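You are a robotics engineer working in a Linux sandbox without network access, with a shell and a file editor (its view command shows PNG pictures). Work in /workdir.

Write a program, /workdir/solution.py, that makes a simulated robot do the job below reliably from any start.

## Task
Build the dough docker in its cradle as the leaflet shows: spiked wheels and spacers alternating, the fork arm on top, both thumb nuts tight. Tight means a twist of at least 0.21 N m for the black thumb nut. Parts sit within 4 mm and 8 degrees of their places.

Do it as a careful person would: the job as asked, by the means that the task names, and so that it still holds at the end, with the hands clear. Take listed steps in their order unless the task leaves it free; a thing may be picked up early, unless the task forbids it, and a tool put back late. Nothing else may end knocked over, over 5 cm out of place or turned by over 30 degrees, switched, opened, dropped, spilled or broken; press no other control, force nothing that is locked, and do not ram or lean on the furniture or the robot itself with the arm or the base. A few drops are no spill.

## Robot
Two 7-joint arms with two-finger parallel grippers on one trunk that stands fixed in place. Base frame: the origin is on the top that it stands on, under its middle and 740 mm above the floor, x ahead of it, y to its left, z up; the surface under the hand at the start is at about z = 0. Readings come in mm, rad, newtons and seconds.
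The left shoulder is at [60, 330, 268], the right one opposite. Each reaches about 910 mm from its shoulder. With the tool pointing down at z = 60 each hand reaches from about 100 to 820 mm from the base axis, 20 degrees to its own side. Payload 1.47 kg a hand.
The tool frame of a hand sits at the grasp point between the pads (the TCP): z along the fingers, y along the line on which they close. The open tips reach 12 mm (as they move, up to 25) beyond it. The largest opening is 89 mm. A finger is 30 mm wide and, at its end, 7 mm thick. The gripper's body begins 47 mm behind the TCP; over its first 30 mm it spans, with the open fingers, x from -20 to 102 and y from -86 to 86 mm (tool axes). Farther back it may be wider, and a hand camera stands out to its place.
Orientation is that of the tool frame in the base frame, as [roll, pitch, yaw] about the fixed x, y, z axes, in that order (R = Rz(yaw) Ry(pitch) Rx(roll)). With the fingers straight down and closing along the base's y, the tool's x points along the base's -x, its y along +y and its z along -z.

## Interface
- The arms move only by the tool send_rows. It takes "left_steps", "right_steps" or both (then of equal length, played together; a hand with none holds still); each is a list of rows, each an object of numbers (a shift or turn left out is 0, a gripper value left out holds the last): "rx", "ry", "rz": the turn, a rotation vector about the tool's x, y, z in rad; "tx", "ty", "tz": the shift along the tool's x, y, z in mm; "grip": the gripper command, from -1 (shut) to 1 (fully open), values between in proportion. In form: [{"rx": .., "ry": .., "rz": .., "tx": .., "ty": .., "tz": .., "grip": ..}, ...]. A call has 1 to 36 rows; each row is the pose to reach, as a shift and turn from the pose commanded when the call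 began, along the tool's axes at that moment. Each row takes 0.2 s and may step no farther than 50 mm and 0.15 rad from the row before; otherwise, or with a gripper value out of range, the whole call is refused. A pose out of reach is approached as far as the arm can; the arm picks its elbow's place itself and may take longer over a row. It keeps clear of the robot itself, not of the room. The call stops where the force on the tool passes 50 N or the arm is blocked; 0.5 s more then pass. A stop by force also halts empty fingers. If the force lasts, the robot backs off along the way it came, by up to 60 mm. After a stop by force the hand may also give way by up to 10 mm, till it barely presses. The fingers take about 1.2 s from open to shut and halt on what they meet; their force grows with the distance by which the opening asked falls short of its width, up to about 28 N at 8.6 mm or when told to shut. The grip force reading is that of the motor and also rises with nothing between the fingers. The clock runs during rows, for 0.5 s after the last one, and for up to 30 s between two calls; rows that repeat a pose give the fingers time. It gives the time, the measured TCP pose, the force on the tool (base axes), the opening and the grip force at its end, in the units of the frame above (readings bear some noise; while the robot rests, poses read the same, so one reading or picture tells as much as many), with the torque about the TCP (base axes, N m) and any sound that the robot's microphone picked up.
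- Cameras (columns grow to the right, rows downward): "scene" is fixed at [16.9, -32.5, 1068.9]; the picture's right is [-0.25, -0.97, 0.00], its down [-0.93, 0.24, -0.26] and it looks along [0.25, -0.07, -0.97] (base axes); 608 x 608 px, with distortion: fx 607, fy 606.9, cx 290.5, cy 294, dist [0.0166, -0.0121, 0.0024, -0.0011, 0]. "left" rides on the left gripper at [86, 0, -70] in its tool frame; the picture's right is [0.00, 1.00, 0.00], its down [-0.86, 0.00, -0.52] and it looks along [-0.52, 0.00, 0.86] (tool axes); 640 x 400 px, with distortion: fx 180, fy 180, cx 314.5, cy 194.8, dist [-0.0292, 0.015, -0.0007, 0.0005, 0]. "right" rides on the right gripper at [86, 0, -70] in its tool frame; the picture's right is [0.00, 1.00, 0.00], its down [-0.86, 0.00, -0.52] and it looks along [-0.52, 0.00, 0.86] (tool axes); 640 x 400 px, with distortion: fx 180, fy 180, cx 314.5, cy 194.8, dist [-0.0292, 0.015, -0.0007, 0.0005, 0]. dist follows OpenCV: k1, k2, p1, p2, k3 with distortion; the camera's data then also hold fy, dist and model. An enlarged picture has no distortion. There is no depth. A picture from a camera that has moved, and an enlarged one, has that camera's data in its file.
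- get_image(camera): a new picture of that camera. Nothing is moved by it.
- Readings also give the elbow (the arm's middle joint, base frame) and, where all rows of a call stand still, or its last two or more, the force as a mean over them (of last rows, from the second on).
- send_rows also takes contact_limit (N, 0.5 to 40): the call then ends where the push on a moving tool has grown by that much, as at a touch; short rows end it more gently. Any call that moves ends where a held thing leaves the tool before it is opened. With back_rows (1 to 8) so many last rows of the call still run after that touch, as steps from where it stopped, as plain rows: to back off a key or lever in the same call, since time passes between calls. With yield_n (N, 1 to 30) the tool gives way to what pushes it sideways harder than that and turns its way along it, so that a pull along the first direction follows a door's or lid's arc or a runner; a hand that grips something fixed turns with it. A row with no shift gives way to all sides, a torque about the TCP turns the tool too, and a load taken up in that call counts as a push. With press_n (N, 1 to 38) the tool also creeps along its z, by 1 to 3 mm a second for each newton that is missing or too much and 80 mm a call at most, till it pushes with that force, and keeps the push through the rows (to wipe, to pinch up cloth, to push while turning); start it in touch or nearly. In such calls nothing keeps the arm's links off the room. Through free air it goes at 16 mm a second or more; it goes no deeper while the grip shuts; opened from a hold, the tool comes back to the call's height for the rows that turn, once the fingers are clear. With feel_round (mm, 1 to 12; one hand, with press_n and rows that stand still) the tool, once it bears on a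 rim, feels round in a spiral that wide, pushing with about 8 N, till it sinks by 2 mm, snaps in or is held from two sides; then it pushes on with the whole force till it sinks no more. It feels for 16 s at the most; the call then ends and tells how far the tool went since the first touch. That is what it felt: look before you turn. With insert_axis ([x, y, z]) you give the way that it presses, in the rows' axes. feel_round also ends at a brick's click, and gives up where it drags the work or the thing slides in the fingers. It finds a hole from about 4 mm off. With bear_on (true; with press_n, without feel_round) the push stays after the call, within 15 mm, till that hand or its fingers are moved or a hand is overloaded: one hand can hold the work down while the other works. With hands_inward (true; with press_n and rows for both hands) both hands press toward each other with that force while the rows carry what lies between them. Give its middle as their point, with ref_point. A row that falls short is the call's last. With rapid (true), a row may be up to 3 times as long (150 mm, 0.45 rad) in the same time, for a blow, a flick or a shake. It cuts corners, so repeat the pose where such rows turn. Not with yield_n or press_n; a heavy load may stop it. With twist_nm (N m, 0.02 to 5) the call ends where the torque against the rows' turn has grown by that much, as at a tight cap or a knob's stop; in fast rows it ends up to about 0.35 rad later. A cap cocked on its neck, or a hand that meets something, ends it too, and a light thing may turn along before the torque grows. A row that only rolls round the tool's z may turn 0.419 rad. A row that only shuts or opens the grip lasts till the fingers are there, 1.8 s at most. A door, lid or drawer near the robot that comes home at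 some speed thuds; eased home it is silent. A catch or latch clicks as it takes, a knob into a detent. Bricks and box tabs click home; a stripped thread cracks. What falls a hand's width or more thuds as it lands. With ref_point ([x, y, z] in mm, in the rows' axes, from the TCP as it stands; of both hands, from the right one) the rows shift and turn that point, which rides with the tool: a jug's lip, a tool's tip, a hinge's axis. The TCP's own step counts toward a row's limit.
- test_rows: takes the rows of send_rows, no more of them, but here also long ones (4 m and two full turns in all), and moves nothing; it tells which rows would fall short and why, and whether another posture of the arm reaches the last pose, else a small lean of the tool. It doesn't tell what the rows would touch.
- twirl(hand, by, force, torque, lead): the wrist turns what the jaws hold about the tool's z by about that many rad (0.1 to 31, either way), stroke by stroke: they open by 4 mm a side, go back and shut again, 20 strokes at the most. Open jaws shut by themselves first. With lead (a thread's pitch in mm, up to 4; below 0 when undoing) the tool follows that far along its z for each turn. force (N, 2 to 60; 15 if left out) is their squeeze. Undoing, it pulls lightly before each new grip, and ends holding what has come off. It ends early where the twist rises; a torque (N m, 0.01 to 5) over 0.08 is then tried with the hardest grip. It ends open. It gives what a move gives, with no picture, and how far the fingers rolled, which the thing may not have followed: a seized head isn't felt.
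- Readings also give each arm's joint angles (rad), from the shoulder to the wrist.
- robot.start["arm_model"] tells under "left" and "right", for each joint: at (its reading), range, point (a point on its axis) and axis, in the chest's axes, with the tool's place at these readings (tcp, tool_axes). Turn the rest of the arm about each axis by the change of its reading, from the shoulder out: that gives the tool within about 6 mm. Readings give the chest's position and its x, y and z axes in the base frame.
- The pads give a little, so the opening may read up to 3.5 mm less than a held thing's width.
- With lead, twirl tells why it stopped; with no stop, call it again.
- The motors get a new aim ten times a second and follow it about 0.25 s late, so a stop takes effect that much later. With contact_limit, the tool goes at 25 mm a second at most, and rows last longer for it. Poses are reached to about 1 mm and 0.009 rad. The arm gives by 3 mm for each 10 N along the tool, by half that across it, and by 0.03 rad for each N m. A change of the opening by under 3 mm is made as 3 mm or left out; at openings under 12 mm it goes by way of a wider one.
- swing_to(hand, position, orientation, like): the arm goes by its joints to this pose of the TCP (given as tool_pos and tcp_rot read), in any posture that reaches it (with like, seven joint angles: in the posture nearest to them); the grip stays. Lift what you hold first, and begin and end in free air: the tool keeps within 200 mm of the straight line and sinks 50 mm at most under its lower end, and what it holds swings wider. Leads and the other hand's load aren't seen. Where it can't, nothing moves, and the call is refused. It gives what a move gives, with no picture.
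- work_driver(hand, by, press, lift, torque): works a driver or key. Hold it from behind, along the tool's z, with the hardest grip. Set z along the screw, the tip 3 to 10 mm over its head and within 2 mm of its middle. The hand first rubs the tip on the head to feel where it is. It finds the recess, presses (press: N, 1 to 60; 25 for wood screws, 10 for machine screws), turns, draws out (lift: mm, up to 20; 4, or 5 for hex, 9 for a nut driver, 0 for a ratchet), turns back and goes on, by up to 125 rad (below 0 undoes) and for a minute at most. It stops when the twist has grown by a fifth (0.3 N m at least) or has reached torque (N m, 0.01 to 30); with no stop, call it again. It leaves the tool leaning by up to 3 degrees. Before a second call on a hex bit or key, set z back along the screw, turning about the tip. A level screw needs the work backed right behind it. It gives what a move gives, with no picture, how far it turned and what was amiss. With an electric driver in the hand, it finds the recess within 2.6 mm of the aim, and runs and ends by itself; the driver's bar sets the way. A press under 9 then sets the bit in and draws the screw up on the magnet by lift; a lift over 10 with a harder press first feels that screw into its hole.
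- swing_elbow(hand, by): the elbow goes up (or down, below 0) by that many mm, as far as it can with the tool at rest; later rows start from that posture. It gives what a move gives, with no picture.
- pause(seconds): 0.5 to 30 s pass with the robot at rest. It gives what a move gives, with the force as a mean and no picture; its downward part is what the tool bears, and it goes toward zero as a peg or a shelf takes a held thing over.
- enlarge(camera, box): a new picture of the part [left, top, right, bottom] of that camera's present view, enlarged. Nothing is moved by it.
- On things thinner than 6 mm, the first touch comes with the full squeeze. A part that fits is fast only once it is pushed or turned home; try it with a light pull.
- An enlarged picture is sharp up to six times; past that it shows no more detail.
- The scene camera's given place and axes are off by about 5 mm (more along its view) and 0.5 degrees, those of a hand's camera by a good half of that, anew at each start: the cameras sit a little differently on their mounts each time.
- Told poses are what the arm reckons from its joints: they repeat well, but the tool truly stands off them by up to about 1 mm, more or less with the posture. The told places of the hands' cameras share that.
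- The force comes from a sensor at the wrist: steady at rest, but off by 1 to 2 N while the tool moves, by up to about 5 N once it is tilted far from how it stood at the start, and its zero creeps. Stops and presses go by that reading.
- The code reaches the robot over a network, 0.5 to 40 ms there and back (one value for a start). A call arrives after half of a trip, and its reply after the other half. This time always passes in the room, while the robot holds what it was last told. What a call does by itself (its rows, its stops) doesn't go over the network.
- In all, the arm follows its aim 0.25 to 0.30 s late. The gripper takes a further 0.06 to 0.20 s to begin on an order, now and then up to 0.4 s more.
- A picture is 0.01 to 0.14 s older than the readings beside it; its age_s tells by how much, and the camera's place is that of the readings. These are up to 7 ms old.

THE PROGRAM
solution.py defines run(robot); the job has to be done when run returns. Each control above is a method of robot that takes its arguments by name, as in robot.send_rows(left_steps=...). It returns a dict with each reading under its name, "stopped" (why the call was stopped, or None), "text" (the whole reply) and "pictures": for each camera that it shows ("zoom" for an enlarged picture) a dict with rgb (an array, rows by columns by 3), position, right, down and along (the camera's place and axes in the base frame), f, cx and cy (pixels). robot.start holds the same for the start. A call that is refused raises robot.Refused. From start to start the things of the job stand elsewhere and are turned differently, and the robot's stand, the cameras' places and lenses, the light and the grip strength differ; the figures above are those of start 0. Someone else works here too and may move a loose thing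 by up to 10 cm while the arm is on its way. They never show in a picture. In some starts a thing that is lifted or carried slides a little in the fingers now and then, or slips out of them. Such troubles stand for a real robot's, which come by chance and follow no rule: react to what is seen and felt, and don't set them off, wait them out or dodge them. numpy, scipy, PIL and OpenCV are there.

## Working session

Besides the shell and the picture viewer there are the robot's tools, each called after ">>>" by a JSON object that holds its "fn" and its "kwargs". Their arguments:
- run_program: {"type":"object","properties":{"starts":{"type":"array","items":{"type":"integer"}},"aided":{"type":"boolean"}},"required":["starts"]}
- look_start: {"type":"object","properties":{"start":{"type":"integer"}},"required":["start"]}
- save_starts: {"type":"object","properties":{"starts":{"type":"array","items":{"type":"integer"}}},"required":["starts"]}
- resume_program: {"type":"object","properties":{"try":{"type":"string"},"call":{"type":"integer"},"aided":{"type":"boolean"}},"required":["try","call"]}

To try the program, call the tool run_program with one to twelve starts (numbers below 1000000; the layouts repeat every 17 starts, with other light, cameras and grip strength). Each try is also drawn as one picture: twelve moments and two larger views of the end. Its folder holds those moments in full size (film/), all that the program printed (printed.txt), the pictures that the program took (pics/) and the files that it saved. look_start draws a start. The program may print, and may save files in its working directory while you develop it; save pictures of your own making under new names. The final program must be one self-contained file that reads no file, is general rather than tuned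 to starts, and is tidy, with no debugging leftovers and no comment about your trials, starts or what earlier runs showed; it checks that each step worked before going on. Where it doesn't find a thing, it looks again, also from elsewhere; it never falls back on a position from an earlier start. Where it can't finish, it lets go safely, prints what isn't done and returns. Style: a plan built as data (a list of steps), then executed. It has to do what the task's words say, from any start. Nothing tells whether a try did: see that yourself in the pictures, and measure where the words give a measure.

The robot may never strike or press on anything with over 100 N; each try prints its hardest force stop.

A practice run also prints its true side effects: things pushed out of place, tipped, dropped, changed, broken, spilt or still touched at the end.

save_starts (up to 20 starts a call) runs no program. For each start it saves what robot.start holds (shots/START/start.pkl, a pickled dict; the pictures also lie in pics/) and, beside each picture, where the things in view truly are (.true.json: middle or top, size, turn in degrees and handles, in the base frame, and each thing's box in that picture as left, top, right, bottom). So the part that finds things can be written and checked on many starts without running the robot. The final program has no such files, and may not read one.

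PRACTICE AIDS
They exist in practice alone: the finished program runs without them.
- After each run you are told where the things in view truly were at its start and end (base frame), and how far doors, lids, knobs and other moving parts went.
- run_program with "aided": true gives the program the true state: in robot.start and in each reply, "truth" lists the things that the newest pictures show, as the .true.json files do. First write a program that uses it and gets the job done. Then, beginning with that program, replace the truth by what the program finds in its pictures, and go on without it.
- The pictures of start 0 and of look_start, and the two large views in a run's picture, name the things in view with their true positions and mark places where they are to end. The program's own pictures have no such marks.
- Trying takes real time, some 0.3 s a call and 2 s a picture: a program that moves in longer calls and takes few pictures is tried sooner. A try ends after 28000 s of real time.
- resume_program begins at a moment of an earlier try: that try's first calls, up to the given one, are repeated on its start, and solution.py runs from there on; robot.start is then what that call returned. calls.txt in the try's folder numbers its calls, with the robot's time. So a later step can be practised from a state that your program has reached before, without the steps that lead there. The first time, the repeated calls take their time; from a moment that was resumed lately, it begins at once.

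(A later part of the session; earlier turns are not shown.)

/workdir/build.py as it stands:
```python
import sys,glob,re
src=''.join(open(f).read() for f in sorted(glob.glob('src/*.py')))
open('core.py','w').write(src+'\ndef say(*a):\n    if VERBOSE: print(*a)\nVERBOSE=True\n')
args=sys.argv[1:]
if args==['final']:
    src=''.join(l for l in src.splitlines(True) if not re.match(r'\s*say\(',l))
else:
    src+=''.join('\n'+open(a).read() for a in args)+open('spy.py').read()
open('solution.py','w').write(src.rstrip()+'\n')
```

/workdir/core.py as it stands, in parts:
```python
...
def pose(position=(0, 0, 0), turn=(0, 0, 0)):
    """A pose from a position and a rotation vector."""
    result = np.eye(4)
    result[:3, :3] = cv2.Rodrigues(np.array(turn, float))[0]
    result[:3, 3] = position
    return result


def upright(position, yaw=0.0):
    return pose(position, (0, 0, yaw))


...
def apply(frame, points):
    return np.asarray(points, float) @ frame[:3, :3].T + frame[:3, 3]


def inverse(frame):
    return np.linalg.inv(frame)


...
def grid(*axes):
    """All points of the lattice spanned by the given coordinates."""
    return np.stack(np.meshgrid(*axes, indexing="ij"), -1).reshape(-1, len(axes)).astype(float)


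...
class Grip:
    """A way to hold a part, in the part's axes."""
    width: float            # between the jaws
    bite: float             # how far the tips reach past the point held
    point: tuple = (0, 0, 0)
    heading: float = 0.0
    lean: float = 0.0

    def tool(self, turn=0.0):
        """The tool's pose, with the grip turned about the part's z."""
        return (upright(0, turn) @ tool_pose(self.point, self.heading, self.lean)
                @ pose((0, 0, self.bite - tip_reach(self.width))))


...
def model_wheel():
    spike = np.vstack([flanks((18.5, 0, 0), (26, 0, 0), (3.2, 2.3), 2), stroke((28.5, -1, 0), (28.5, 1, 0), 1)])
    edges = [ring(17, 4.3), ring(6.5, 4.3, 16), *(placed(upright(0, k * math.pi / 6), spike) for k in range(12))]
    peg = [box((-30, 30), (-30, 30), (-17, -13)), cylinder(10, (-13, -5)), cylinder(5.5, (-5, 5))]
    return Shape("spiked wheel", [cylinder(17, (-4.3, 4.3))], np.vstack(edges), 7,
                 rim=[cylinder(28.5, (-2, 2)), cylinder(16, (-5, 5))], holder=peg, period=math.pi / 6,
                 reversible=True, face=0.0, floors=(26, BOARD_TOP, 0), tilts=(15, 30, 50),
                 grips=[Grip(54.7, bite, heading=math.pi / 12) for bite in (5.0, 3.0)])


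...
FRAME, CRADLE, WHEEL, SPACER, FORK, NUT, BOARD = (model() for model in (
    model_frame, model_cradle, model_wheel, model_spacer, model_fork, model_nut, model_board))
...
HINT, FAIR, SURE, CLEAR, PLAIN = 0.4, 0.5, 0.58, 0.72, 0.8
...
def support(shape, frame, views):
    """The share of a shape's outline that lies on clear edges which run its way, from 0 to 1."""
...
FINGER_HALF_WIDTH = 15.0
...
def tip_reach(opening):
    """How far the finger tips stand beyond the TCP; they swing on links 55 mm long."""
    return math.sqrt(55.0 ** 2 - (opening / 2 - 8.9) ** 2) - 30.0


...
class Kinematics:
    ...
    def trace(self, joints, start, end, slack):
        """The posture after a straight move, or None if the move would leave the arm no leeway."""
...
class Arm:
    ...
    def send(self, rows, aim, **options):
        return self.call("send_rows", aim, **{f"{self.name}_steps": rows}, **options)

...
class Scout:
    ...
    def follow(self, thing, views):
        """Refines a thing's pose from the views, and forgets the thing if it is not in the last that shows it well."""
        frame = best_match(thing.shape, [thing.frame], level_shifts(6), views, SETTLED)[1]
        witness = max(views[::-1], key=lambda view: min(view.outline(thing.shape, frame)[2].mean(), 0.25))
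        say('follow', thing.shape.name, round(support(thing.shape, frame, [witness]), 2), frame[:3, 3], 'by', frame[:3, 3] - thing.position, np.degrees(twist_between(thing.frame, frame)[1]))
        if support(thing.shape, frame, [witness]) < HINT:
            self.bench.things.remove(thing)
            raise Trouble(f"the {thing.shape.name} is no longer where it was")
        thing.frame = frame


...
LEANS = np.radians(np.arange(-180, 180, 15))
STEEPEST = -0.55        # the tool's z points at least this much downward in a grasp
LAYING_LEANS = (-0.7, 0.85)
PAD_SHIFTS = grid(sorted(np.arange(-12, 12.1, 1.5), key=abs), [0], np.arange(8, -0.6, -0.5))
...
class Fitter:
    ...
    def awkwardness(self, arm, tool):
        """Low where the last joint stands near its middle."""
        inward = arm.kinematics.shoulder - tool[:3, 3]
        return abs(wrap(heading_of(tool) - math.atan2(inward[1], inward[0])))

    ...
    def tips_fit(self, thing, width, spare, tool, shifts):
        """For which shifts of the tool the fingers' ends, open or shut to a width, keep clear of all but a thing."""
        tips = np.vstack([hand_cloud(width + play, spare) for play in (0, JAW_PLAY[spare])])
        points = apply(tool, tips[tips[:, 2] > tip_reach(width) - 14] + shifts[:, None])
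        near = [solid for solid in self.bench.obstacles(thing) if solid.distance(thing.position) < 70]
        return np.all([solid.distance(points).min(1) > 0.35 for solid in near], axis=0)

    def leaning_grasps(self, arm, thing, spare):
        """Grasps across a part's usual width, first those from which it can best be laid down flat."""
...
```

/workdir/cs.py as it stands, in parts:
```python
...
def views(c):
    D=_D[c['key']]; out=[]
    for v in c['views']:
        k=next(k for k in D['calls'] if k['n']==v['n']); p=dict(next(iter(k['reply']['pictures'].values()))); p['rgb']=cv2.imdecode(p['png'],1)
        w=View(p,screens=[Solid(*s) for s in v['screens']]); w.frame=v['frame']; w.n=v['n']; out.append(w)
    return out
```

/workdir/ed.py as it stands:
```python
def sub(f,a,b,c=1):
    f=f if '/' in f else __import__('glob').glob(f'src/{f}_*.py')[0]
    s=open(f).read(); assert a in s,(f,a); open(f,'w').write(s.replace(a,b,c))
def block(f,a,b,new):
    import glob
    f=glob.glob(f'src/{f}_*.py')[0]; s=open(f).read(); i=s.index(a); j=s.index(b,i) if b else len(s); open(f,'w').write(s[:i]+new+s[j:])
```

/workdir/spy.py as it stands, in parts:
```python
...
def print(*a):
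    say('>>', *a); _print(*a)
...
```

```bash
cd /workdir && cat src/i_fitter.py
```

```text
# ---------------------------------------------------------------- handling the parts

ATTEMPTS = 12
TIGHTENING = 0.3        # N m, comfortably over the 0.21 asked for
THREAD_PITCH = 1.0
DRAG = 45.0             # how far a hemmed-in part is dragged
STROKE = 2.5            # how far the wrist turns a nut in one go
LEANS = np.radians(np.arange(-180, 180, 15))
STEEPEST = -0.55        # the tool's z points at least this much downward in a grasp
LAYING_LEANS = (-0.7, 0.85)
PAD_SHIFTS = grid(sorted(np.arange(-12, 12.1, 1.5), key=abs), [0], np.arange(8, -0.6, -0.5))
# Where a part is tried on its guide, along the tool's x and y; it is sighted anew for each row.
# The camera looks along x, so that is the less certain way.
TAPS = (((-0.4, 0), (-0.4, 0), (0.5, 0), (-1.3, 0)),
        ((0, 0), (-0.4, 0.8), (-0.4, -0.8), (1.3, 0), (-2.1, 0)),
        ((-0.4, 0), (0.7, 0.9), (-1.3, -0.9), (0.7, -0.9), (-1.3, 0.9), (2.2, 0), (-3.0, 0), (0, 1.7), (0, -1.7)))


@dataclass(eq=False)
class Step:
    """One part to be fitted."""
    words: str
    shape: Shape
    host: Shape
    seat: np.ndarray        # the part's final pose in the host's axes
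    guide_top: float        # the height, on the host, of the pocket's rim or of the stud's tip
    thread: float = 0.0     # how far above its seat it comes to rest before it is screwed down

    @property
    def entry(self):
        """The height above the seat at which the part hangs just clear of its guide."""
        return self.guide_top + 12 - self.shape.foot(self.seat)

    def release(self, grasp):
        """The height above the seat at which the stud would come too near the gripper's body."""
        return max(self.guide_top - 40 - (self.seat @ grasp)[2, 3], 0.0)

    def at(self, host, seat, height):
        return host.frame @ pose((0, 0, height)) @ seat


def righted(thing):
    """The same pose of a part with its better side up: square on its floor if it lies flat, and else,
    if the part is round, with its y axis level."""
    shape, frame = thing.shape, thing.frame
    if shape.reversible and frame[2, 2] < 0:
        frame = frame @ pose(turn=(math.pi, 0, 0))
    flat = upright(thing.position, yaw_of(frame))
    if tilt_of(frame) < min(0.04, 2 / shape.size) and abs(shape.gap(flat)) < 3:
        return shifted(flat, -shape.gap(flat) * UP)
    return frame if shape.period else frame @ upright(0, math.atan2(frame[2, 1], frame[2, 0]))


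class Fitter:
    """Picks the parts up and fits them."""

    def __init__(self, bench, pilot, scout):
        self.bench, self.pilot, self.scout = bench, pilot, scout
        self.failed = []        # tool poses at which a pick came to nothing
        self.taken_from = None  # where the part in the hand lay
        self.offered = None     # the arm that has held this step's part over its guide, and the seat
        self.unscrewed = 0.0    # how far this step's nut still has to go down

    # ---- planning

    def awkwardness(self, arm, tool):
        """Low where the last joint stands near its middle."""
        inward = arm.kinematics.shoulder - tool[:3, 3]
        return abs(wrap(heading_of(tool) - math.atan2(inward[1], inward[0])))

    def way_in(self, arm, step, load):
        """For a load in the hand: the seat, the route to it and a posture from which to sight it, or None."""
        host, grasp = self.bench.the(step.host), inverse(load.frame)
        release, spared = step.release(grasp), self.bench.all_of(step.shape)

        def cost(seat):
            beside_post = abs(abs(heading_of(seat @ grasp)) - 2.3)
            return beside_post + 0.3 * self.awkwardness(arm, host.frame @ seat @ grasp)

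        for seat in sorted((step.seat @ upright(0, turn) for turn in step.shape.turns), key=cost):
            goal = step.at(host, seat, release) @ grasp
            route = self.pilot.route(arm, goal, load, TIGHT, step.entry - release, spared)
            for aside in (0.55, -0.55) if route else ():
                lookout = shifted(route.top, 85 * compass(heading_of(route.top) + aside))
                joints = arm.kinematics.trace(route.joints, route.top, lookout, 0.08)
                if joints is not None and is_clear(apply(lookout, arm.cloud), self.pilot.obstacles(arm, *spared), 8):
                    return seat, route, lookout, joints
        return None

    def way_to(self, arm, thing, grasps, spare):
        """The route to the first of the grasps, each a tool pose on the thing and a width, that can be taken."""
        for grasp, width in grasps:
            goal = thing.frame @ grasp
            if goal[2, 2] < STEEPEST and all(np.linalg.norm(twist_between(other, goal) * ((1,), (30,))) > 6
                                             for other in self.failed):
                route = self.pilot.route(arm, goal, Thing(thing.shape, inverse(grasp), width), spare, spared=[thing])
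                if route:
                    return route
        return None

    def square_grasps(self, arm, thing, grip):
        """The ways to take a part in a grip from which it can be fitted, the handiest first."""
        grasps = [(grip.tool(turn), grip.width) for turn in thing.shape.turns]
        return sorted(grasps, key=lambda grasp: self.awkwardness(arm, thing.frame @ grasp[0]))

    def tips_fit(self, thing, width, spare, tool, shifts):
        """For which shifts of the tool the fingers' ends, open or shut to a width, keep clear of all but a thing."""
        tips = np.vstack([hand_cloud(width + play, spare) for play in (0, JAW_PLAY[spare])])
        points = apply(tool, tips[tips[:, 2] > tip_reach(width) - 14] + shifts[:, None])
        near = [solid for solid in self.bench.obstacles(thing) if solid.distance(thing.position) < 70]
        return np.all([solid.distance(points).min(1) > 0.35 for solid in near], axis=0)

    def leaning_grasps(self, arm, thing, spare):
        """Grasps across a part's usual width, first those from which it can best be laid down flat."""
        grip, options = thing.shape.grips[0], []
        offsets, _, bites = PAD_SHIFTS.T
        line = np.linspace(-4, 4, 9)[:, None]       # where the pads can meet the part, along its z
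        for turn, lean in itertools.product(thing.shape.turns, LEANS):
            grasp = replace(grip, bite=0.0, lean=lean).tool(turn)
            tool = thing.frame @ grasp
            if tool[2, 2] < STEEPEST and abs(tool[2, 1]) < 0.5:
                depths = np.minimum(bites + line * math.cos(lean),
                                    FINGER_HALF_WIDTH - np.abs(offsets - line * math.sin(lean)))
                depths = np.clip(depths, 0, 8).mean(0) * self.tips_fit(thing, grip.width, spare, tool, PAD_SHIFTS)
                left_over = abs(lean - np.clip(lean, *LAYING_LEANS))
                if depths.max() > 1:
                    cost = (10 * left_over + abs(lean) + 3 * abs(tool[2, 1]) + 3 / depths.max()
                            + 0.2 * self.awkwardness(arm, tool))
                    options.append((cost, grasp @ pose(PAD_SHIFTS[depths.argmax()]), grip.width))
        return [option[1:] for option in sorted(options, key=lambda option: option[0])]

    def free_bearings(self, arm, thing):
        """The directions in which a part can be dragged, first those that lead to the most room."""
        bench, hull = self.bench, thing.hull + 2 * UP
        obstacles, crowd = self.pilot.obstacles(arm, thing), bench.holders + bench.solids(thing)
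        bearings = [bearing for bearing in yaw_of(bench.board) + np.arange(24) * math.pi / 12
                    if is_clear(np.vstack(np.linspace(hull, hull + DRAG * compass(bearing), 8)[1:]), obstacles, -1.5)]
        return sorted(bearings, key=lambda bearing: -min(solid.distance(thing.position + DRAG * compass(bearing))
                                                         for solid in crowd))

    def dragging_poses(self, arm, thing, bearing):
        """Tool poses with a corner of the shut fingers in the hole of a flat part, or else just behind the part."""
        shape, options = thing.shape, []
        offsets = (grid((0, 2, 4), (0, 2, -2), [-shape.foot(np.eye(4))]) if thing.lies_flat
                   else grid(-shape.size - np.arange(12), (0, 2, -2, 4, -4), (1, 3, 5)))
        places, costs = apply(upright(thing.position, bearing), offsets), np.abs(offsets) @ (0.5, 1, 1)
        outward = math.atan2(*(thing.position - arm.kinematics.shoulder)[1::-1])
        corners = grid((-FINGER_HALF_WIDTH, FINGER_HALF_WIDTH), (-7, 7), [tip_reach(0)])
        for toward, lean, turn, side in itertools.product(outward + np.array([0, -0.3, 0.3]), (0.5, 0.7),
                                                          (0.7, 2.4, 1.1, 2.0, 1.85), (1, -1)):
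            tool = pose(turn=lean * compass(toward + math.pi / 2)) @ tool_pose(0, toward + side * turn)
            shifts = (places - min(apply(tool, corners), key=lambda corner: corner[2])) @ tool[:3, :3]
            points = apply(inverse(tool), thing.hull) - shifts[:, None]
            gaps = np.min([solid.distance(points).min(1) for solid in hand_solids(0)], axis=0)
            fitting = self.tips_fit(thing, 0, BARE, tool, shifts) & (thing.lies_flat | (gaps > 0.8))
            if fitting.any():
                options.append((costs[fitting].min(), tool @ pose(shifts[fitting][costs[fitting].argmin()])))
        return [tool for _, tool in sorted(options, key=lambda option: option[0])]

    def way_to_drag(self, arm, thing):
        """A route to where the shut fingers can drag a part, and the shift by which to drag it; or None."""
        obstacles = self.pilot.obstacles(arm, thing)
        for bearing in self.free_bearings(arm, thing)[:4]:
            for tool in self.dragging_poses(arm, thing, bearing):
                end, load = shifted(tool, DRAG * compass(bearing)), Thing(thing.shape, inverse(tool) @ thing.frame, 0.1)
                if is_clear(apply(end, hand_cloud(0, BARE)), obstacles):
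                    route = self.pilot.route(arm, tool, load, BARE, spared=[thing])
                    if route and arm.kinematics.trace(route.joints, route.top, end, 0.04) is not None:
                        return route, DRAG * compass(bearing)
        return None

    def way_down(self, arm, load, taker):
        """A route on which to lay a load on a free spot of the board within the taker's easy reach, or None."""
        bench, shape = self.bench, load.shape
        if shape is FRAME:      # it stays upright only on its own stand
            return self.pilot.route(arm, self.taken_from @ inverse(load.frame), load, TIGHT)
        spots = apply(bench.board, grid(np.arange(-120, 121, 20), np.arange(-400, 401, 20), [0]))
        crowd = bench.holders + bench.solids()
        room = np.min([solid.distance(spots + height * UP) for solid in crowd for height in (5, 60, 120)], axis=0)
        for hand in (arm, taker):
            distance = np.linalg.norm((spots - hand.kinematics.shoulder)[:, :2], axis=1)
            room[(distance < 270) | (distance > 610)] = 0
        costs = np.linalg.norm(spots - arm.tool[:3, 3], axis=1) / 5 - np.minimum(room - shape.size, 55)
        axis = load.frame[:3, 2]
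        lean = np.clip(math.atan2(axis[0], -axis[2]), *LAYING_LEANS)
        cloud = np.vstack([hand_cloud(round(load.width)), load.hull])
        for index in [index for index in np.argsort(costs) if room[index] > shape.size + 15][:40]:
            tools = [tool_pose(spots[index], heading, lean) for heading in np.arange(12) * math.pi / 6]
            for tool in sorted(tools, key=lambda tool: self.awkwardness(arm, tool)):
                tool = shifted(tool, spots[index] - (tool @ load.frame)[:3, 3])
                tool = shifted(tool, (BOARD_TOP + 1 - apply(tool, cloud)[:, 2].min()) * UP)
                route = self.pilot.route(arm, tool, load, TIGHT)
                if route:
                    return route
        return None

    # ---- moving

    def settle(self, arm, goal, short=3.0):
        """Goes gently down to a goal; a touch a little short of it is good enough."""
        if arm.line(goal, 2.5, contact_limit=5.0) and np.linalg.norm(goal[:3, 3] - arm.tool[:3, 3]) > short:
            raise Trouble(f"the {arm.name} hand met something on its way down")

    def pick(self, arm, thing, route):
        shape, grasp, width = thing.shape, inverse(route.load.frame), route.load.width
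        say('PICK', arm.name, shape.name, thing.position, 'heading %.0f tilt %.0f' % (math.degrees(heading_of(route.goal)), 180 - math.degrees(tilt_of(route.goal))), inverse(grasp)[:3, 3], width)
        self.failed.append(route.goal)
        self.pilot.travel(arm, route.joints, route.top, route.way_out)
        arm.open_to(route.opening)
        views = [self.scout.look(arm, thing)]
        self.scout.follow(thing, views)
        arm.glide(shifted(thing.frame @ grasp, route.rise * UP + 20 * route.way_out))
        views.append(self.scout.look(arm, thing))
        self.scout.follow(thing, views)
        goal = thing.frame @ grasp
        arm.glide(shifted(goal, route.rise * UP))
        self.bench.things.remove(thing)
        self.settle(arm, goal)
        arm.send([{"grip": -1.0}], arm.aim)
        shut = arm.opening
        if abs(shut - width) > 3:
            arm.open_to(route.opening)
            raise Trouble(f"the fingers shut to {shut:.0f} mm, which is not the {shape.name}")
        arm.load = Thing(shape, inverse(arm.tool) @ thing.frame, width)
        self.taken_from = thing.frame
        self.pilot.rise(arm)
        self.failed.pop()

    def drag(self, arm, thing, route, shift):
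        """Drags a part that is too hemmed in to be grasped, and looks where it came to lie."""
        say('DRAG', arm.name, thing.position, shift, route.goal[:3, 3], route.goal[:3, 2], math.degrees(heading_of(route.goal)))
        self.pilot.travel(arm, route.joints, route.top, route.way_out)
        arm.open_to(0.0)
        arm.glide(shifted(route.goal, route.rise * UP))
        self.bench.things.remove(thing)
        arm.line(shifted(route.goal, 4 * UP), 2.5, contact_limit=2.0)
        arm.line(shifted(route.goal, -6 * thing.lies_flat * UP), 1.0, contact_limit=2.0)
        arm.line(shifted(arm.aim, shift), 2.0, contact_limit=6.0)
        self.scout.search_near(thing.position + shift / 2)

    def lay_down(self, arm, taker):
        """Lays what the hand holds on a free spot; returns how it should now lie."""
        load = arm.load
        route = self.way_down(arm, load, taker)
        if route is None:
            raise Trouble(f"there is no free spot for the {load.shape.name}")
        say('LAY', (route.goal @ load.frame)[:3, 3], 'tilt %.0f' % math.degrees(tilt_of(route.goal @ load.frame)))
        self.pilot.travel(arm, route.joints, route.top, route.way_out)
        arm.glide(shifted(route.goal, route.rise * UP))
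        self.settle(arm, route.goal, short=15.0)
        arm.open_to(route.opening)
        return arm.tool @ load.frame

    def restage(self, arm, taker):
        """Lays what the hand holds down and looks how it came to lie."""
        shape, self.offered = arm.load.shape, None
        guess = self.lay_down(arm, taker)
        self.scout.note(shape, *self.scout.examine(shape, guess))
        self.scout.search_near(guess[:3, 3])

    def fetch(self, step):
        """Gets a part squarely into a hand that can fit it, first moving the part if it lies awkwardly."""
        shape = step.shape
        for _ in range(5):
            arms = sorted(self.bench.arms, key=lambda arm: arm.parked)
            takers = [(arm, grip) for grip in shape.grips for arm in arms
                      if self.way_in(arm, step, Thing(shape, inverse(grip.tool()), grip.width))]
            if not takers:
                raise Trouble(f"neither hand can reach the {shape.name}'s place")
            self.bench.the(shape)
            host = self.bench.the(step.host)
            parts = sorted(self.bench.all_of(shape), key=lambda part: level_distance(part.position, host.position))
            for part in parts:
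                part.frame = righted(part)
            for spare, part, (arm, grip) in itertools.product((ROOMY, TIGHT), parts, takers):
                route = self.way_to(arm, part, self.square_grasps(arm, part, grip), spare)
                if route:
                    self.pick(arm, part, route)
                    return arm
            self.move_aside(parts, takers[0][0])
        raise Trouble(f"the {shape.name} will not lie so that it can be taken")

    def move_aside(self, parts, taker):
        """Moves one of the parts to a free spot, taking it in whatever way it can be taken."""
        options = [(part, arm) for part in parts if part.shape is not FRAME for arm in sorted(
            self.bench.arms, key=lambda arm: level_distance(arm.kinematics.shoulder, part.position))]
        for spare, (part, arm) in itertools.product((TIGHT, SNUG), options):
            route = self.way_to(arm, part, self.leaning_grasps(arm, part, spare), spare)
            if route:
                self.pick(arm, part, route)
                return self.restage(arm, taker)
        for part, arm in options:
            way = self.way_to_drag(arm, part)
            if way:
                return self.drag(arm, part, *way)
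        self.failed.clear()
        self.bench.things = [thing for thing in self.bench.things if thing not in parts]
        raise Trouble(f"neither hand can get hold of the {parts[0].shape.name}")

    def sight(self, arm, host, views):
        """Measures anew where the host stands and how the part sits in the fingers."""
        load, tool = arm.load, arm.tool
        held = Thing(load.shape, tool @ load.frame)
        underside = held.hull[held.hull[:, 2] < held.hull[:, 2].min() + 12]
        guides = host.hull[np.linalg.norm((host.hull - underside.mean(0)) * (1, 1, 2), axis=1) < 95]
        view = self.scout.look(arm, host, np.vstack([underside, guides]), 6.0)
        self.scout.follow(host, views + [view.behind(held.solids)])
        score, frame = find_in_fingers(load, tool, (tip_reach(load.width) - 5) * UP, view)
        say('held', round(score, 2), (inverse(tool) @ frame)[:3, 3], 'by', (inverse(tool) @ frame - load.frame)[:3, 3], np.degrees(tool[:3, :3].T @ turn_of(frame @ inverse(held.frame))))
        if score < FAIR:
            raise Trouble(f"the {load.shape.name} cannot be made out in the fingers")
        load.frame = inverse(tool) @ frame

    def insert(self, arm, step):
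        """Lowers the part in the hand onto its guide and lets go."""
        host, load = self.bench.the(step.host), arm.load
        way = self.way_in(arm, step, load)
        if way is None:
            raise Trouble(f"the {step.shape.name} cannot be fitted the way it is held")
        seat, route, lookout, joints = way

        def tool_at(height):
            return step.at(host, seat, height) @ inverse(load.frame)

        self.pilot.travel(arm, joints, lookout)
        views = [self.scout.look(arm, host).behind(Thing(load.shape, arm.tool @ load.frame).solids)]
        self.scout.follow(host, views)
        arm.line(route.top)
        arm.way_out, self.offered, self.unscrewed = route.way_out, (arm, seat), step.thread
        if step.shape is FRAME:     # a small slip moves its foot a long way
            self.sight(arm, host, views)
        for offsets in TAPS:
            arm.glide(tool_at(step.entry + 3))
            self.sight(arm, host, views)
            release, height = step.release(inverse(load.frame)), step.entry - 8
            for offset in offsets:
                arm.glide(tool_at(height + 4) @ pose((*offset, 0)))
                arm.line(tool_at(release or step.thread - 4) @ pose((*offset, 0)), 2.0, contact_limit=4.0)
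                height = (inverse(host.frame @ seat) @ arm.tool @ load.frame)[2, 3]
                say('height', round(height, 2), 'of', round(release, 1), step.thread, offset, 'at', (inverse(arm.tool) @ step.at(host, seat, height) - load.frame)[:2, 3] * -1)
                if step.thread and height < step.thread - 3:
                    raise Trouble("the nut does not come to rest on the stud")
                if height < release + step.thread + 2.5:
                    arm.open_to(route.opening)
                    return
        raise Trouble(f"the {step.shape.name} does not go onto its place")

    def return_to(self, arm, step):
        """Brings the open hand back over a nut that sits on its stud."""
        host = self.bench.the(step.host)
        nut = Thing(step.shape, step.at(host, step.seat, self.unscrewed))
        route = self.way_to(arm, nut, self.square_grasps(arm, nut, step.shape.grips[0]), TIGHT)
        if route is None:
            raise NoWay(f"the {arm.name} hand cannot get back to the nut")
        self.pilot.travel(arm, route.joints, route.top)
        arm.open_to(route.opening)
        self.scout.follow(host, [self.scout.look(arm, host)])

    def tighten(self, arm, step):
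        """Screws a nut down until the wrist feels the tightening torque. The hand is wound back first,
        so that its strokes keep to the middle of the wrist's range and leave the elbow at rest."""
        host = self.bench.the(step.host)
        for _ in range(8):
            turn, back = heading_of(inverse(host.frame) @ arm.tool), arm.roll + STROKE / 2
            for share in (0.5, 1.0) if abs(back) > 1.5 else (1.0,):
                grasp = step.shape.grips[0].tool(turn + share * back)
                arm.glide(step.at(host, step.seat, self.unscrewed + 4) @ grasp)
            self.settle(arm, step.at(host, step.seat, self.unscrewed) @ grasp)
            stopped = arm.call("twirl", hand=arm.name, by=6 * STROKE, force=15, torque=TIGHTENING, lead=THREAD_PITCH)
            self.unscrewed = max(self.unscrewed - THREAD_PITCH * arm.readings["fingers rolled"] / (2 * math.pi), 0.0)
            if stopped and "torque" in stopped and self.unscrewed < step.thread / 3:
                return
            if stopped:
                raise Trouble(f"the nut stopped turning before it was down: {stopped}")
        raise Trouble("the nut turns without getting tight")

    def find_on_guide(self, step, seat, views):
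        """The support and the pose of a part that should sit on its seat, but may be caught above it."""
        shape, host = step.shape, self.bench.the(step.host)
        views = [view.behind(host.solids) for view in views]
        guesses = [host.frame @ seat @ upright(0, turn) for turn in ((0, -0.17, 0.17) if shape is WHEEL else (0,))]
        seated = best_fit(shape, guesses, views, SEATED, 2.0)
        caught = best_match(shape, guesses, np.arange(-3, step.entry, 1.5)[:, None] * host.frame[:3, 2], views, LYING)
        return caught if caught[0] > seated[0] + 0.08 else seated

    def check(self, arm, step, seat):
        """Sees that the part sits on its seat, and books it as built."""
        bench, shape, host = self.bench, step.shape, self.bench.the(step.host)
        self.pilot.rise(arm)
        for take_views in (lambda: [self.scout.look(arm, host, Thing(shape, host.frame @ seat).hull, 25.0)],
                           lambda: self.scout.views_of(host)):
            score, frame = self.find_on_guide(step, seat, take_views())
            error = inverse(host.frame @ seat) @ frame
            say('CHECK', step.words, round(score, 2), error[:3, 3], np.degrees(turn_of(error)))
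            if score > HINT and math.hypot(*error[:2, 3]) < 3 and -5 < error[2, 3] < 3 and tilt_of(error) < 0.1:
                if shape is FRAME:
                    bench.things.remove(host)
                    bench.things.append(Thing(FRAME, frame))
                    bench.built.append(Thing(CRADLE, inverse(frame) @ host.frame))
                else:
                    bench.built.append(Thing(shape, seat))
                return
        if score > SURE and shape in (FRAME, FORK):     # these can be taken off again
            bench.things.append(Thing(shape, frame))
        raise Trouble(f"the {shape.name} is not on its seat")

    def perform(self, step):
        """Fits a part, unless one has left the hand over the guide and lies nowhere else, and checks it."""
        holder = next((arm for arm in self.bench.arms if arm.load), None)
        if holder or not self.offered or self.bench.missing(step.shape) <= 0:
            self.offered = None
            self.insert(holder or self.fetch(step), step)
        elif step.thread:
            self.return_to(self.offered[0], step)
        arm, seat = self.offered
        if step.thread:
            self.tighten(arm, step)
        self.check(arm, step, seat)

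    def take_stock(self):
        """Takes the hand up and finds what is missing; if nothing is, what the hand holds is laid down to be
        taken afresh."""
        arm = min(self.bench.arms, key=lambda arm: arm.parked)
        self.pilot.rise(arm)
        if not self.scout.surveyed:
            self.scout.survey()
        elif any(self.bench.missing(shape) > 0 for shape in KINDS):
            self.scout.search_near(arm.tool[:3, 3])
        elif arm.load and arm.load.shape is not FRAME:
            self.restage(arm, arm)

    def accomplish(self, step):
        """Tries a step until it is done or the attempts are used up; tells whether it is done."""
        self.offered, self.failed = None, []
        for attempt in range(ATTEMPTS):
            try:
                if attempt or not self.scout.surveyed:
                    self.take_stock()
                self.perform(step)
                return True
            except Trouble as trouble:
                print(f"Trouble with the {step.words}: {trouble}.")
        return False

    def let_go(self, arm):
        """Lays what the hand holds on a free spot, or else lowers it until something bears it."""
        with contextlib.suppress(Trouble):
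            self.lay_down(arm, arm)
        if arm.load:
            arm.line(shifted(arm.aim, -apply(arm.aim, arm.cloud)[:, 2].min() * UP), 5.0, contact_limit=4.0)
            arm.open_to(arm.opening + JAW_PLAY[TIGHT])

    def withdraw(self):
        """Leaves the hands empty and clear of the work."""
        for arm in sorted(self.bench.arms, key=lambda arm: arm.parked) if self.scout.surveyed else ():
            try:
                if arm.load:
                    self.let_go(arm)
                self.pilot.park(arm)
            except Trouble as trouble:
                print(f"Trouble in withdrawing: {trouble}.")
```

```bash
cd /workdir && cat ed.py && cp -r src src_v8 && python3 - <<'E'
import glob,re,collections,numpy as np
d=collections.defaultdict(list)
for f in sorted(glob.glob('runs/032_*/trace.txt')+glob.glob('runs/035_*/trace.txt')):
    for l in open(f):
        m=re.match(r'follow ([a-z ]+) ([\d.]+) ',l)
        if m: d[(f[5:8],m.group(1))].append(float(m.group(2)))
for k,v in sorted(d.items()):
    v=np.sort(v); print(k,len(v),'low',v[:12],'pct',np.percentile(v,[5,25,50]).round(2))
E
```

```text
def sub(f,a,b,c=1):
    f=f if '/' in f else __import__('glob').glob(f'src/{f}_*.py')[0]
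    s=open(f).read(); assert a in s,(f,a); open(f,'w').write(s.replace(a,b,c))
def block(f,a,b,new):
    import glob
    f=glob.glob(f'src/{f}_*.py')[0]; s=open(f).read(); i=s.index(a); j=s.index(b,i) if b else len(s); open(f,'w').write(s[:i]+new+s[j:])
('032', 'cradle') 32 low [0.82 0.82 0.83 0.87 0.87 0.88 0.88 0.88 0.89 0.9  0.9  0.9 ] pct [0.83 0.89 0.9 ]
('032', 'fork arm') 20 low [0.73 0.84 0.85 0.86 0.87 0.87 0.87 0.89 0.89 0.9  0.9  0.9 ] pct [0.83 0.87 0.9 ]
('032', 'frame') 345 low [0.6  0.61 0.68 0.68 0.7  0.7  0.7  0.7  0.7  0.71 0.71 0.71] pct [0.74 0.8  0.83]
('032', 'spacer') 164 low [0.71 0.72 0.75 0.8  0.8  0.81 0.84 0.87 0.88 0.88 0.9  0.9 ] pct [0.88 0.94 0.95]
('032', 'spiked wheel') 140 low [0.68 0.68 0.69 0.69 0.69 0.69 0.69 0.7  0.7  0.7  0.7  0.7 ] pct [0.7  0.73 0.75]
('032', 'thumb nut') 78 low [0.01 0.34 0.46 0.48 0.52 0.61 0.65 0.66 0.67 0.69 0.69 0.7 ] pct [0.51 0.73 0.78]
('035', 'cradle') 28 low [0.84 0.84 0.85 0.85 0.87 0.88 0.88 0.89 0.89 0.89 0.89 0.89] pct [0.84 0.89 0.9 ]
('035', 'fork arm') 4 low [0.81 0.82 0.85 0.86] pct [0.81 0.82 0.84]
('035', 'frame') 193 low [0.67 0.68 0.69 0.7  0.71 0.71 0.71 0.71 0.71 0.71 0.73 0.73] pct [0.72 0.79 0.82]
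('035', 'spacer') 232 low [0.58 0.68 0.74 0.79 0.81 0.81 0.83 0.84 0.84 0.84 0.84 0.86] pct [0.87 0.93 0.95]
('035', 'spiked wheel') 218 low [0.11 0.25 0.29 0.39 0.42 0.48 0.5  0.57 0.58 0.63 0.64 0.65] pct [0.65 0.73 0.76]
('035', 'thumb nut') 18 low [0.73 0.76 0.77 0.77 0.78 0.79 0.8  0.8  0.81 0.82 0.82 0.82] pct [0.76 0.78 0.82]
```

```bash
cd /workdir && grep -n -B6 -A6 "follow thumb nut 0\.[0-5]" runs/032_*/trace.txt | cut -c1-210 | head -90
```

```text
runs/032_start51/trace.txt-933-PICK left thumb nut [225.41 108.09  19.09] heading 120 tilt 1 [-0.   -0.   20.66] 30.0
runs/032_start51/trace.txt-934-#741 1579s swing l  [224.7, 107.5, 253.1] F [-0.2, 0.4, 0.2] M [-0.06, -0.02, -0.01] w 41.5 0.0
runs/032_start51/trace.txt-935-#742 enlarge left 
runs/032_start51/trace.txt-936-follow thumb nut 0.76 [225.07 109.59  19.2 ] by [-0.34  1.49  0.11] [0.32 0.28 0.  ]
runs/032_start51/trace.txt-937-#743 1586s send_ l {'contact_limit': 7.0} [225.2, 109.4, 84.6] F [-0.1, 0.3, 0.2] M [-0.04, 0.0, -0.01] w 41.5 0.1
runs/032_start51/trace.txt-938-#744 enlarge left 
runs/032_start51/trace.txt:939:follow thumb nut 0.48 [225.33 109.69  19.47] by [0.26 0.1  0.27] [ 0.27 -0.37 -0.  ]
runs/032_start51/trace.txt-940-#745 1588s send_ l {'contact_limit': 7.0} [225.3, 109.8, 65.7] F [0.0, 0.2, 0.1] M [-0.03, 0.02, -0.01] w 41.5 0.0
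runs/032_start51/trace.txt-941-#746 1590s send_ l {'contact_limit': 5.0} [225.1, 109.6, 39.9] F [-0.1, 0.1, 0.3] M [-0.01, 0.0, -0.01] w 41.5 0.1
runs/032_start51/trace.txt-942-#747 1592s send_ l  [225.3, 109.4, 40.0] F [-0.2, 0.2, 0.3] M [-0.02, -0.03, -0.01] w 29.5 28.3
runs/032_start51/trace.txt-943-#748 1594s send_ l {'contact_limit': 7.0} [225.0, 109.7, 65.3] F [-0.2, 0.4, -0.3] M [-0.06, -0.02, -0.01] w 29.5 28.1
runs/032_start51/trace.txt-944-#749 1596s send_ l  [224.7, 109.5, 253.2] F [0.1, 0.1, 0.0] M [-0.01, 0.03, -0.01] w 29.5 28.5
runs/032_start51/trace.txt-945-#750 1598s swing l  [258.2, -154.9, 252.3] F [-0.3, 0.2, -0.1] M [-0.03, -0.03, -0.01] w 29.5 27.6
--
runs/032_start52/trace.txt-764-#585 1449s send_ l  [175.6, 212.4, 264.0] F [0.7, 0.1, 0.1] M [-0.01, 0.08, -0.01] w 42.3 0.1 head pan, tilt: [-0.246, 0.92]
runs/032_start52/trace.txt-765-#586 enlarge left 
runs/032_start52/trace.txt-766-follow thumb nut 0.79 [186.61 218.5   14.11] by [ 0.66 -0.4  -0.86] [ 0.02  0.17 -0.  ]
runs/032_start52/trace.txt-767-#587 test_rows  every row is in reach
runs/032_start52/trace.txt-768-#588 1458s send_ l {'contact_limit': 7.0} [176.0, 211.4, 80.4] F [0.3, 0.2, 0.2] M [-0.05, 0.02, -0.05] w 42.3 0.1 head pan, tilt: [-0.246, 0.92]
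runs/032_start52/trace.txt-769-#589 enlarge left 
runs/032_start52/trace.txt:770:follow thumb nut 0.34 [186.7  218.58  13.49] by [ 0.09  0.08 -0.63] [ 0.16  0.2  -0.  ]
runs/032_start52/trace.txt-771->> Trouble with the thumb nut tight on the post: the thumb nut is no longer where it was.
runs/032_start52/trace.txt-772-#590 test_rows  every row is in reach
runs/032_start52/trace.txt-773-#591 1460s send_ l {'contact_limit': 7.0} [175.8, 211.9, 105.0] F [0.4, 0.1, 0.3] M [-0.04, 0.03, -0.03] w 42.3 0.1 head pan, tilt: [-0.246, 0.92]
runs/032_start52/trace.txt-774-#592 test_rows  every row is in reach
runs/032_start52/trace.txt-775-#593 1461s send_ l  [175.5, 212.1, 263.8] F [0.5, 0.2, 0.0] M [-0.02, 0.05, -0.04] w 42.3 0.0 head pan, tilt: [-0.246, 0.92]
runs/032_start52/trace.txt-776-#594 1464s swing l  [215.4, 188.9, 289.9] F [0.6, 0.4, 0.2] M [-0.07, 0.08, -0.05] w 42.3 0.0 head pan, tilt: [-0.246, 0.92]
--
runs/032_start55/trace.txt-723-#553 1204s swing r  [241.0, 112.2, 253.1] F [-0.9, 0.7, 0.4] M [-0.12, -0.13, 0.01] w 38.3 0.0
runs/032_start55/trace.txt-724-#554 1206s send_ r  [241.4, 112.0, 253.1] F [-0.9, 0.8, 0.4] M [-0.13, -0.13, 0.02] w 42.4 0.0
runs/032_start55/trace.txt-725-#555 enlarge right 
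runs/032_start55/trace.txt-726-follow thumb nut 0.82 [239.83 113.1   22.95] by [-1.88  1.26 -0.05] [-0.11  0.04 -0.  ]
runs/032_start55/trace.txt-727-#556 1213s send_ r {'contact_limit': 7.0} [239.9, 112.6, 88.2] F [-1.0, 0.7, 0.7] M [-0.12, -0.14, 0.01] w 42.4 0.0
runs/032_start55/trace.txt-728-#557 enlarge right 
runs/032_start55/trace.txt:729:follow thumb nut 0.01 [239.8  113.09  22.9 ] by [-0.02 -0.02 -0.04] [-0.13 -0.04  0.  ]
runs/032_start55/trace.txt-730->> Trouble with the thumb nut tight on the axle: the thumb nut is no longer where it was.
runs/032_start55/trace.txt-731-#558 1215s send_ r {'contact_limit': 7.0} [240.3, 112.7, 113.7] F [-0.9, 0.6, 0.2] M [-0.11, -0.13, 0.01] w 42.4 0.0
runs/032_start55/trace.txt-732-#559 1217s send_ r  [239.3, 112.5, 251.9] F [-1.1, 0.6, 0.5] M [-0.11, -0.15, 0.01] w 42.4 0.1
runs/032_start55/trace.txt-733-#560 1220s swing r  [181.0, 19.3, 290.3] F [-0.9, 0.9, 0.7] M [-0.15, -0.12, 0.01] w 42.4 0.1
runs/032_start55/trace.txt-734-#561 enlarge right 
runs/032_start55/trace.txt-735-hints thumb nut True [(np.float64(0.38), [173.0, 172.0, 21.0]), (np.float64(0.38), [173.0, 172.0, 21.0])]
--
runs/032_start67/trace.txt-1368-EXAMINE thumb nut 0.26 [363.94   6.72  27.11] yaw -2.9 tilt 25.2
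runs/032_start67/trace.txt-1369-PICK left thumb nut [258.85  91.    27.82] heading -120 tilt 45 [-6.    0.   16.66] 30.0
runs/032_start67/trace.txt-1370-#1079 2662s swing r  [224.5, -468.6, 388.5] F [0.4, -0.1, 1.0] M [0.05, 0.06, 0.02] w 42.3 0.1
runs/032_start67/trace.txt-1371-#1080 2666s swing l  [255.4, 83.9, 257.4] F [1.7, -0.8, 0.7] M [0.02, 0.17, 0.26] w 88.8 0.0
runs/032_start67/trace.txt-1372-#1081 2667s send_ l  [255.5, 84.0, 257.3] F [1.8, -0.9, 0.7] M [0.02, 0.18, 0.27] w 42.3 0.1
runs/032_start67/trace.txt-1373-#1082 enlarge left 
runs/032_start67/trace.txt:1374:follow thumb nut 0.46 [257.43  92.36  30.35] by [-1.42  1.35  2.53] [ 0.09 -0.08  0.  ]
runs/032_start67/trace.txt-1375-#1083 2675s send_ l {'contact_limit': 7.0} [253.6, 85.8, 91.1] F [1.7, -1.0, 0.8] M [0.02, 0.18, 0.26] w 42.3 0.0
runs/032_start67/trace.txt-1376-#1084 enlarge left 
runs/032_start67/trace.txt:1377:follow thumb nut 0.52 [257.2   92.67  35.96] by [-0.22  0.31  5.61] [-0.22  0.24 -0.  ]
runs/032_start67/trace.txt-1378-#1085 2676s send_ l {'contact_limit': 7.0} [253.1, 86.0, 77.1] F [1.7, -0.9, 1.0] M [0.0, 0.19, 0.25] w 42.3 0.0
runs/032_start67/trace.txt-1379-#1086 2679s send_ l {'contact_limit': 5.0} [253.7, 86.2, 52.1] F [1.6, -1.0, 0.9] M [0.01, 0.18, 0.25] w 42.3 0.0
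runs/032_start67/trace.txt-1380-#1087 2680s send_ l  [253.7, 86.3, 52.0] F [1.7, -0.9, 0.8] M [0.02, 0.18, 0.25] w 30.0 28.2
runs/032_start67/trace.txt-1381-#1088 2682s send_ l {'contact_limit': 7.0} [253.7, 86.3, 76.8] F [1.8, -1.0, 0.4] M [0.05, 0.17, 0.25] w 30.0 27.7
runs/032_start67/trace.txt-1382-#1089 2684s send_ l  [253.5, 86.6, 257.8] F [1.2, -1.0, 0.3] M [0.06, 0.11, 0.21] w 30.0 27.8
runs/032_start67/trace.txt-1383-LAY [255.59  89.4   35.83] tilt 5
```

```bash
cd /workdir && cat t44.py && python3 t44.py 32:51:742,744 32:52:586,589 && ls -la t44.png
```

```text
from dims import *
import sys
ims=[]
for a in sys.argv[1:]:
    run,st,ns=a.split(':'); D=load(int(run),int(st))
    for n in map(int,ns.split(',')):
        im=(255*(D['pics'][n]['rgb']/255.)**.7).astype(np.uint8); s=min(390/im.shape[1],300/im.shape[0])
        ims.append(label(cv2.resize(im,None,fx=s,fy=s,interpolation=cv2.INTER_AREA),f'{st}:{n}'))
tile(ims,'t44.png',4)
-rw-r--r-- 1 agent agent 327840 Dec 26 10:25 t44.png
```

View /workdir/t44.png

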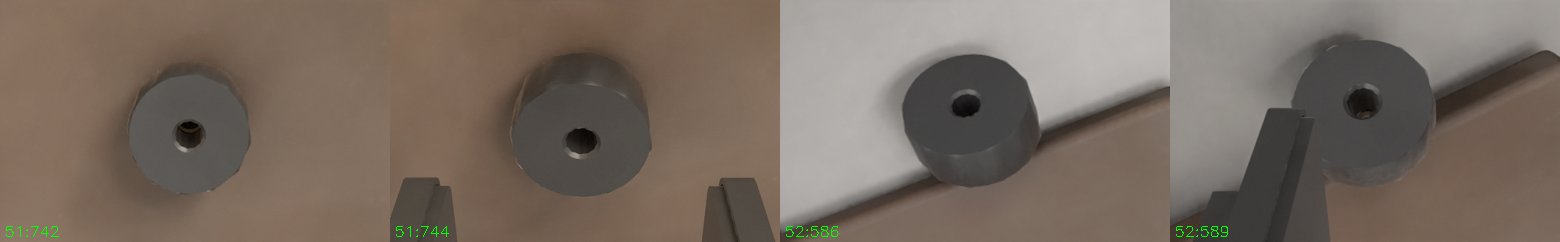

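```bash
cd /workdir && cat > e_tmp.py <<'E'
from ed import *
sub('c','''    lean: float = 0.0

    def tool''','''    lean: float = 0.0
    spread: float = 0.0     # how far to either side of the point held the pads meet the part

    def tool''')
sub('c','Grip(54.7, bite, heading=math.pi / 12)','Grip(54.7, bite, heading=math.pi / 12, spread=7.4)')
block('i','    def leaning_grasps','    def free_bearings','''    def leaning_grasps(self, arm, thing, spare):
        """Grasps across a part's usual width, first those from which it can best be laid down flat."""
        grip, options = thing.shape.grips[0], []
        contacts = grid((-grip.spread, grip.spread), [0], np.linspace(-4, 4, 9))
        for turn, lean in itertools.product(thing.shape.turns, LEANS):
            grasp = replace(grip, bite=0.0, lean=lean).tool(turn)
            tool = thing.frame @ grasp
            if tool[2, 2] < STEEPEST and abs(tool[2, 1]) < 0.5:
                along, _, behind = (PAD_SHIFTS[:, None] + apply(pose(turn=(0, -lean, 0)), contacts)).T
                depths = np.clip(np.minimum(behind, FINGER_HALF_WIDTH - np.abs(along)), 0, 8).reshape(2, 9, -1)
                depths = depths.mean(1).min(0) * self.tips_fit(thing, grip.width, spare, tool, PAD_SHIFTS)
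                left_over = abs(lean - np.clip(lean, *LAYING_LEANS))
                if depths.max() > 1:
                    cost = (10 * left_over + abs(lean) + 3 * abs(tool[2, 1]) + 3 / depths.max()
                            + 0.2 * self.awkwardness(arm, tool))
                    options.append((cost, grasp @ pose(PAD_SHIFTS[depths.argmax()]), grip.width))
        return [option[1:] for option in sorted(options, key=lambda option: option[0])]

''')
sub('i','arm.send([{"grip": -1.0}], arm.aim)\n        shut','arm.send([{"grip": -1.0}], None)\n        shut')
sub('h','if support(thing.shape, frame, [witness]) < HINT:','if support(thing.shape, frame, [witness]) < (FAIR if witness is views[0] else HINT):')
E
python3 e_tmp.py && python3 build.py && python3 - <<'E'
from core import *
# check the depth formula against true geometry
for lean in (0,0.5,-1.0,2.0):
    g=WHEEL.grips[0]; turn=0.5
    grasp=replace(g,bite=0.0,lean=lean).tool(turn); sh=np.array([3.,0,5.])
    contacts=grid((-g.spread,g.spread),[0],np.linspace(-4,4,3))
    loc=apply(inverse(grasp@pose(sh)),apply(upright(0,turn+g.heading),contacts))
    true=np.column_stack([np.abs(loc[:,0]),tip_reach(g.width)-loc[:,2]])
    p=sh+apply(pose(turn=(0,-lean,0)),contacts)
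    print(lean,np.abs(true-np.column_stack([np.abs(p[:,0]),p[:,2]])).max())
E
```

```text
0 0.0
0.5 3.552713678800501e-15
-1.0 3.552713678800501e-15
2.0 7.105427357601002e-15
```

```bash
cd /workdir && for s in 4 12 14; do echo == $s; grep -E "^>>|^DROP|^DRAG|^LAY" runs/035_start$s/trace.txt | cut -c1-170 | tail -22; ls runs/035_start$s; done; tail -30 runs/035_start12/calls.txt | head -3
```

```text
== 4
>> Trouble with the spacer 4 on the axle: the spacer slipped out of the fingers (dev).
DROP spiked wheel u 0.63 speed 86 [298.3 -15.8 311.7]
>> Trouble with the spiked wheel 5 on the axle: the spiked wheel slipped out of the fingers (dev).
LAY [426.64 -70.78  20.01] tilt 0
LAY [ 265.66 -510.42   19.5 ] tilt 0
DROP spacer u 1.00 speed 81 [ 223.7 -135.   252.9]
>> Trouble with the spacer 5 on the axle: the spacer slipped out of the fingers (dev).
>> Trouble with the spiked wheel 6 on the axle: the spiked wheel is no longer where it was.
LAY [426.64 -70.78  20.03] tilt 0
DROP spiked wheel u 0.03 speed 40 [421.7 -70.5 251.7]
>> Trouble with the spiked wheel 6 on the axle: the spiked wheel slipped out of the fingers (dev).
LAY [ 185.53 -570.24   19.51] tilt 0
DROP spacer u 0.93 speed 23 [ 247.1 -160.7  258.3]
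>> Trouble with the spacer 6 on the axle: the spacer slipped out of the fingers (dev).
LAY [426.64 -70.78  19.54] tilt 0
>> Trouble with the spiked wheel 7 on the axle: neither hand can get hold of the spiked wheel.
>> Trouble with the spiked wheel 7 on the axle: neither hand can get hold of the spiked wheel.
>> Trouble with the spiked wheel 7 on the axle: neither hand can get hold of the spiked wheel.
>> Trouble with the spiked wheel 7 on the axle: neither hand can get hold of the spiked wheel.
>> Trouble with the spiked wheel 7 on the axle: neither hand can get hold of the spiked wheel.
>> Trouble with the spiked wheel 7 on the axle: neither hand can get hold of the spiked wheel.
>> Not done: spiked wheel 7 on the axle; fork arm on the studs; thumb nut tight on the axle; thumb nut tight on the post.
calls.txt
film
film.png
log.pkl
pics
printed.txt
solution.py
trace.txt
== 12
>> Trouble with the spacer 3 on the axle: the spacer slipped out of the fingers.
DROP spiked wheel u 0.00 speed 108 [406.  107.5 249.9]
>> Trouble with the spiked wheel 4 on the axle: the spiked wheel slipped out of the fingers (dev).
LAY [ 264.35 -531.21   19.51] tilt 0
DROP spacer u 0.22 speed 73 [ 321.8 -494.6  279.1]
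>> Trouble with the spacer 4 on the axle: the spacer slipped out of the fingers (dev).
DROP spiked wheel u 0.93 speed 78 [ 479.7 -188.7  255. ]
>> Trouble with the spiked wheel 5 on the axle: the spiked wheel slipped out of the fingers (dev).
>> Trouble with the spiked wheel 5 on the axle: the fingers shut to 0 mm, which is not the spiked wheel.
LAY [ 244.35 -531.21   19.52] tilt 0
DROP spacer u 0.80 speed 57 [ 448.6 -308.9  275.8]
>> Trouble with the spacer 5 on the axle: the spacer slipped out of the fingers (dev).
DROP spiked wheel u 0.39 speed 96 [469.5 -43.6 255.5]
>> Trouble with the spiked wheel 6 on the axle: the spiked wheel slipped out of the fingers (dev).
LAY [424.36 -71.21  20.4 ] tilt 0
>> Trouble with the spacer 6 on the axle: the spacer is not to be seen.
>> Trouble with the spacer 6 on the axle: the spacer is not to be seen.
>> Trouble with the spacer 6 on the axle: the spacer is not to be seen.
>> Trouble with the spacer 6 on the axle: the spacer is not to be seen.
>> Trouble with the spacer 6 on the axle: the spacer is not to be seen.
>> Trouble with the spacer 6 on the axle: the spacer is not to be seen.
>> Not done: spacer 6 on the axle; spiked wheel 7 on the axle; fork arm on the studs; thumb nut tight on the axle; thumb nut tight on the post.
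calls.txt
film
film.png
log.pkl
pics
printed.txt
solution.py
trace.txt
== 14
DROP spacer u 0.95 speed 106 [ 397.7 -222.7  256.9]
>> Trouble with the spacer 3 on the axle: the spacer slipped out of the fingers (dev).
DROP spiked wheel u 0.58 speed 120 [466.5 -60.8 286.3]
>> Trouble with the spiked wheel 4 on the axle: the spiked wheel slipped out of the fingers (dev).
LAY [ 243.69 -130.39   19.51] tilt 0
DROP spacer u 1.00 speed 68 [ 406.1 -230.6  253.2]
>> Trouble with the spacer 4 on the axle: the spacer slipped out of the fingers (dev).
LAY [ 243.69 -130.39   22.38] tilt 0
DROP spiked wheel u 0.45 speed 126 [498.5  82.  297.2]
>> Trouble with the spiked wheel 5 on the axle: the spiked wheel slipped out of the fingers (dev).
LAY [ 243.69 -130.39   19.53] tilt 0
DROP spacer u 0.73 speed 0 [ 367.4 -213.   263.8]
>> Trouble with the spacer 5 on the axle: the spacer slipped out of the fingers (dev).
LAY [203.67 -90.41  20.76] tilt 0
DROP spiked wheel u 1.00 speed 124 [ 405.3 -229.6  250. ]
>> Trouble with the spiked wheel 6 on the axle: the spiked wheel slipped out of the fingers (dev).
>> Trouble with the spiked wheel 6 on the axle: the spiked wheel is not to be seen.
>> Trouble with the spiked wheel 6 on the axle: the spiked wheel is not to be seen.
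>> Trouble with the spiked wheel 6 on the axle: the spiked wheel is not to be seen.
>> Trouble with the spiked wheel 6 on the axle: the spiked wheel is not to be seen.
>> Trouble with the spiked wheel 6 on the axle: the spiked wheel is not to be seen.
>> Not done: spiked wheel 6 on the axle; spacer 6 on the axle; spiked wheel 7 on the axle; fork arm on the studs; thumb nut tight on the axle; thumb nut tight on the post
calls.txt
film
film.png
log.pkl
pics
printed.txt
solution.py
trace.txt
2050 4212.5 s swing_to
2051 4212.5 s enlarge
2052 4213.8 s swing_to
```

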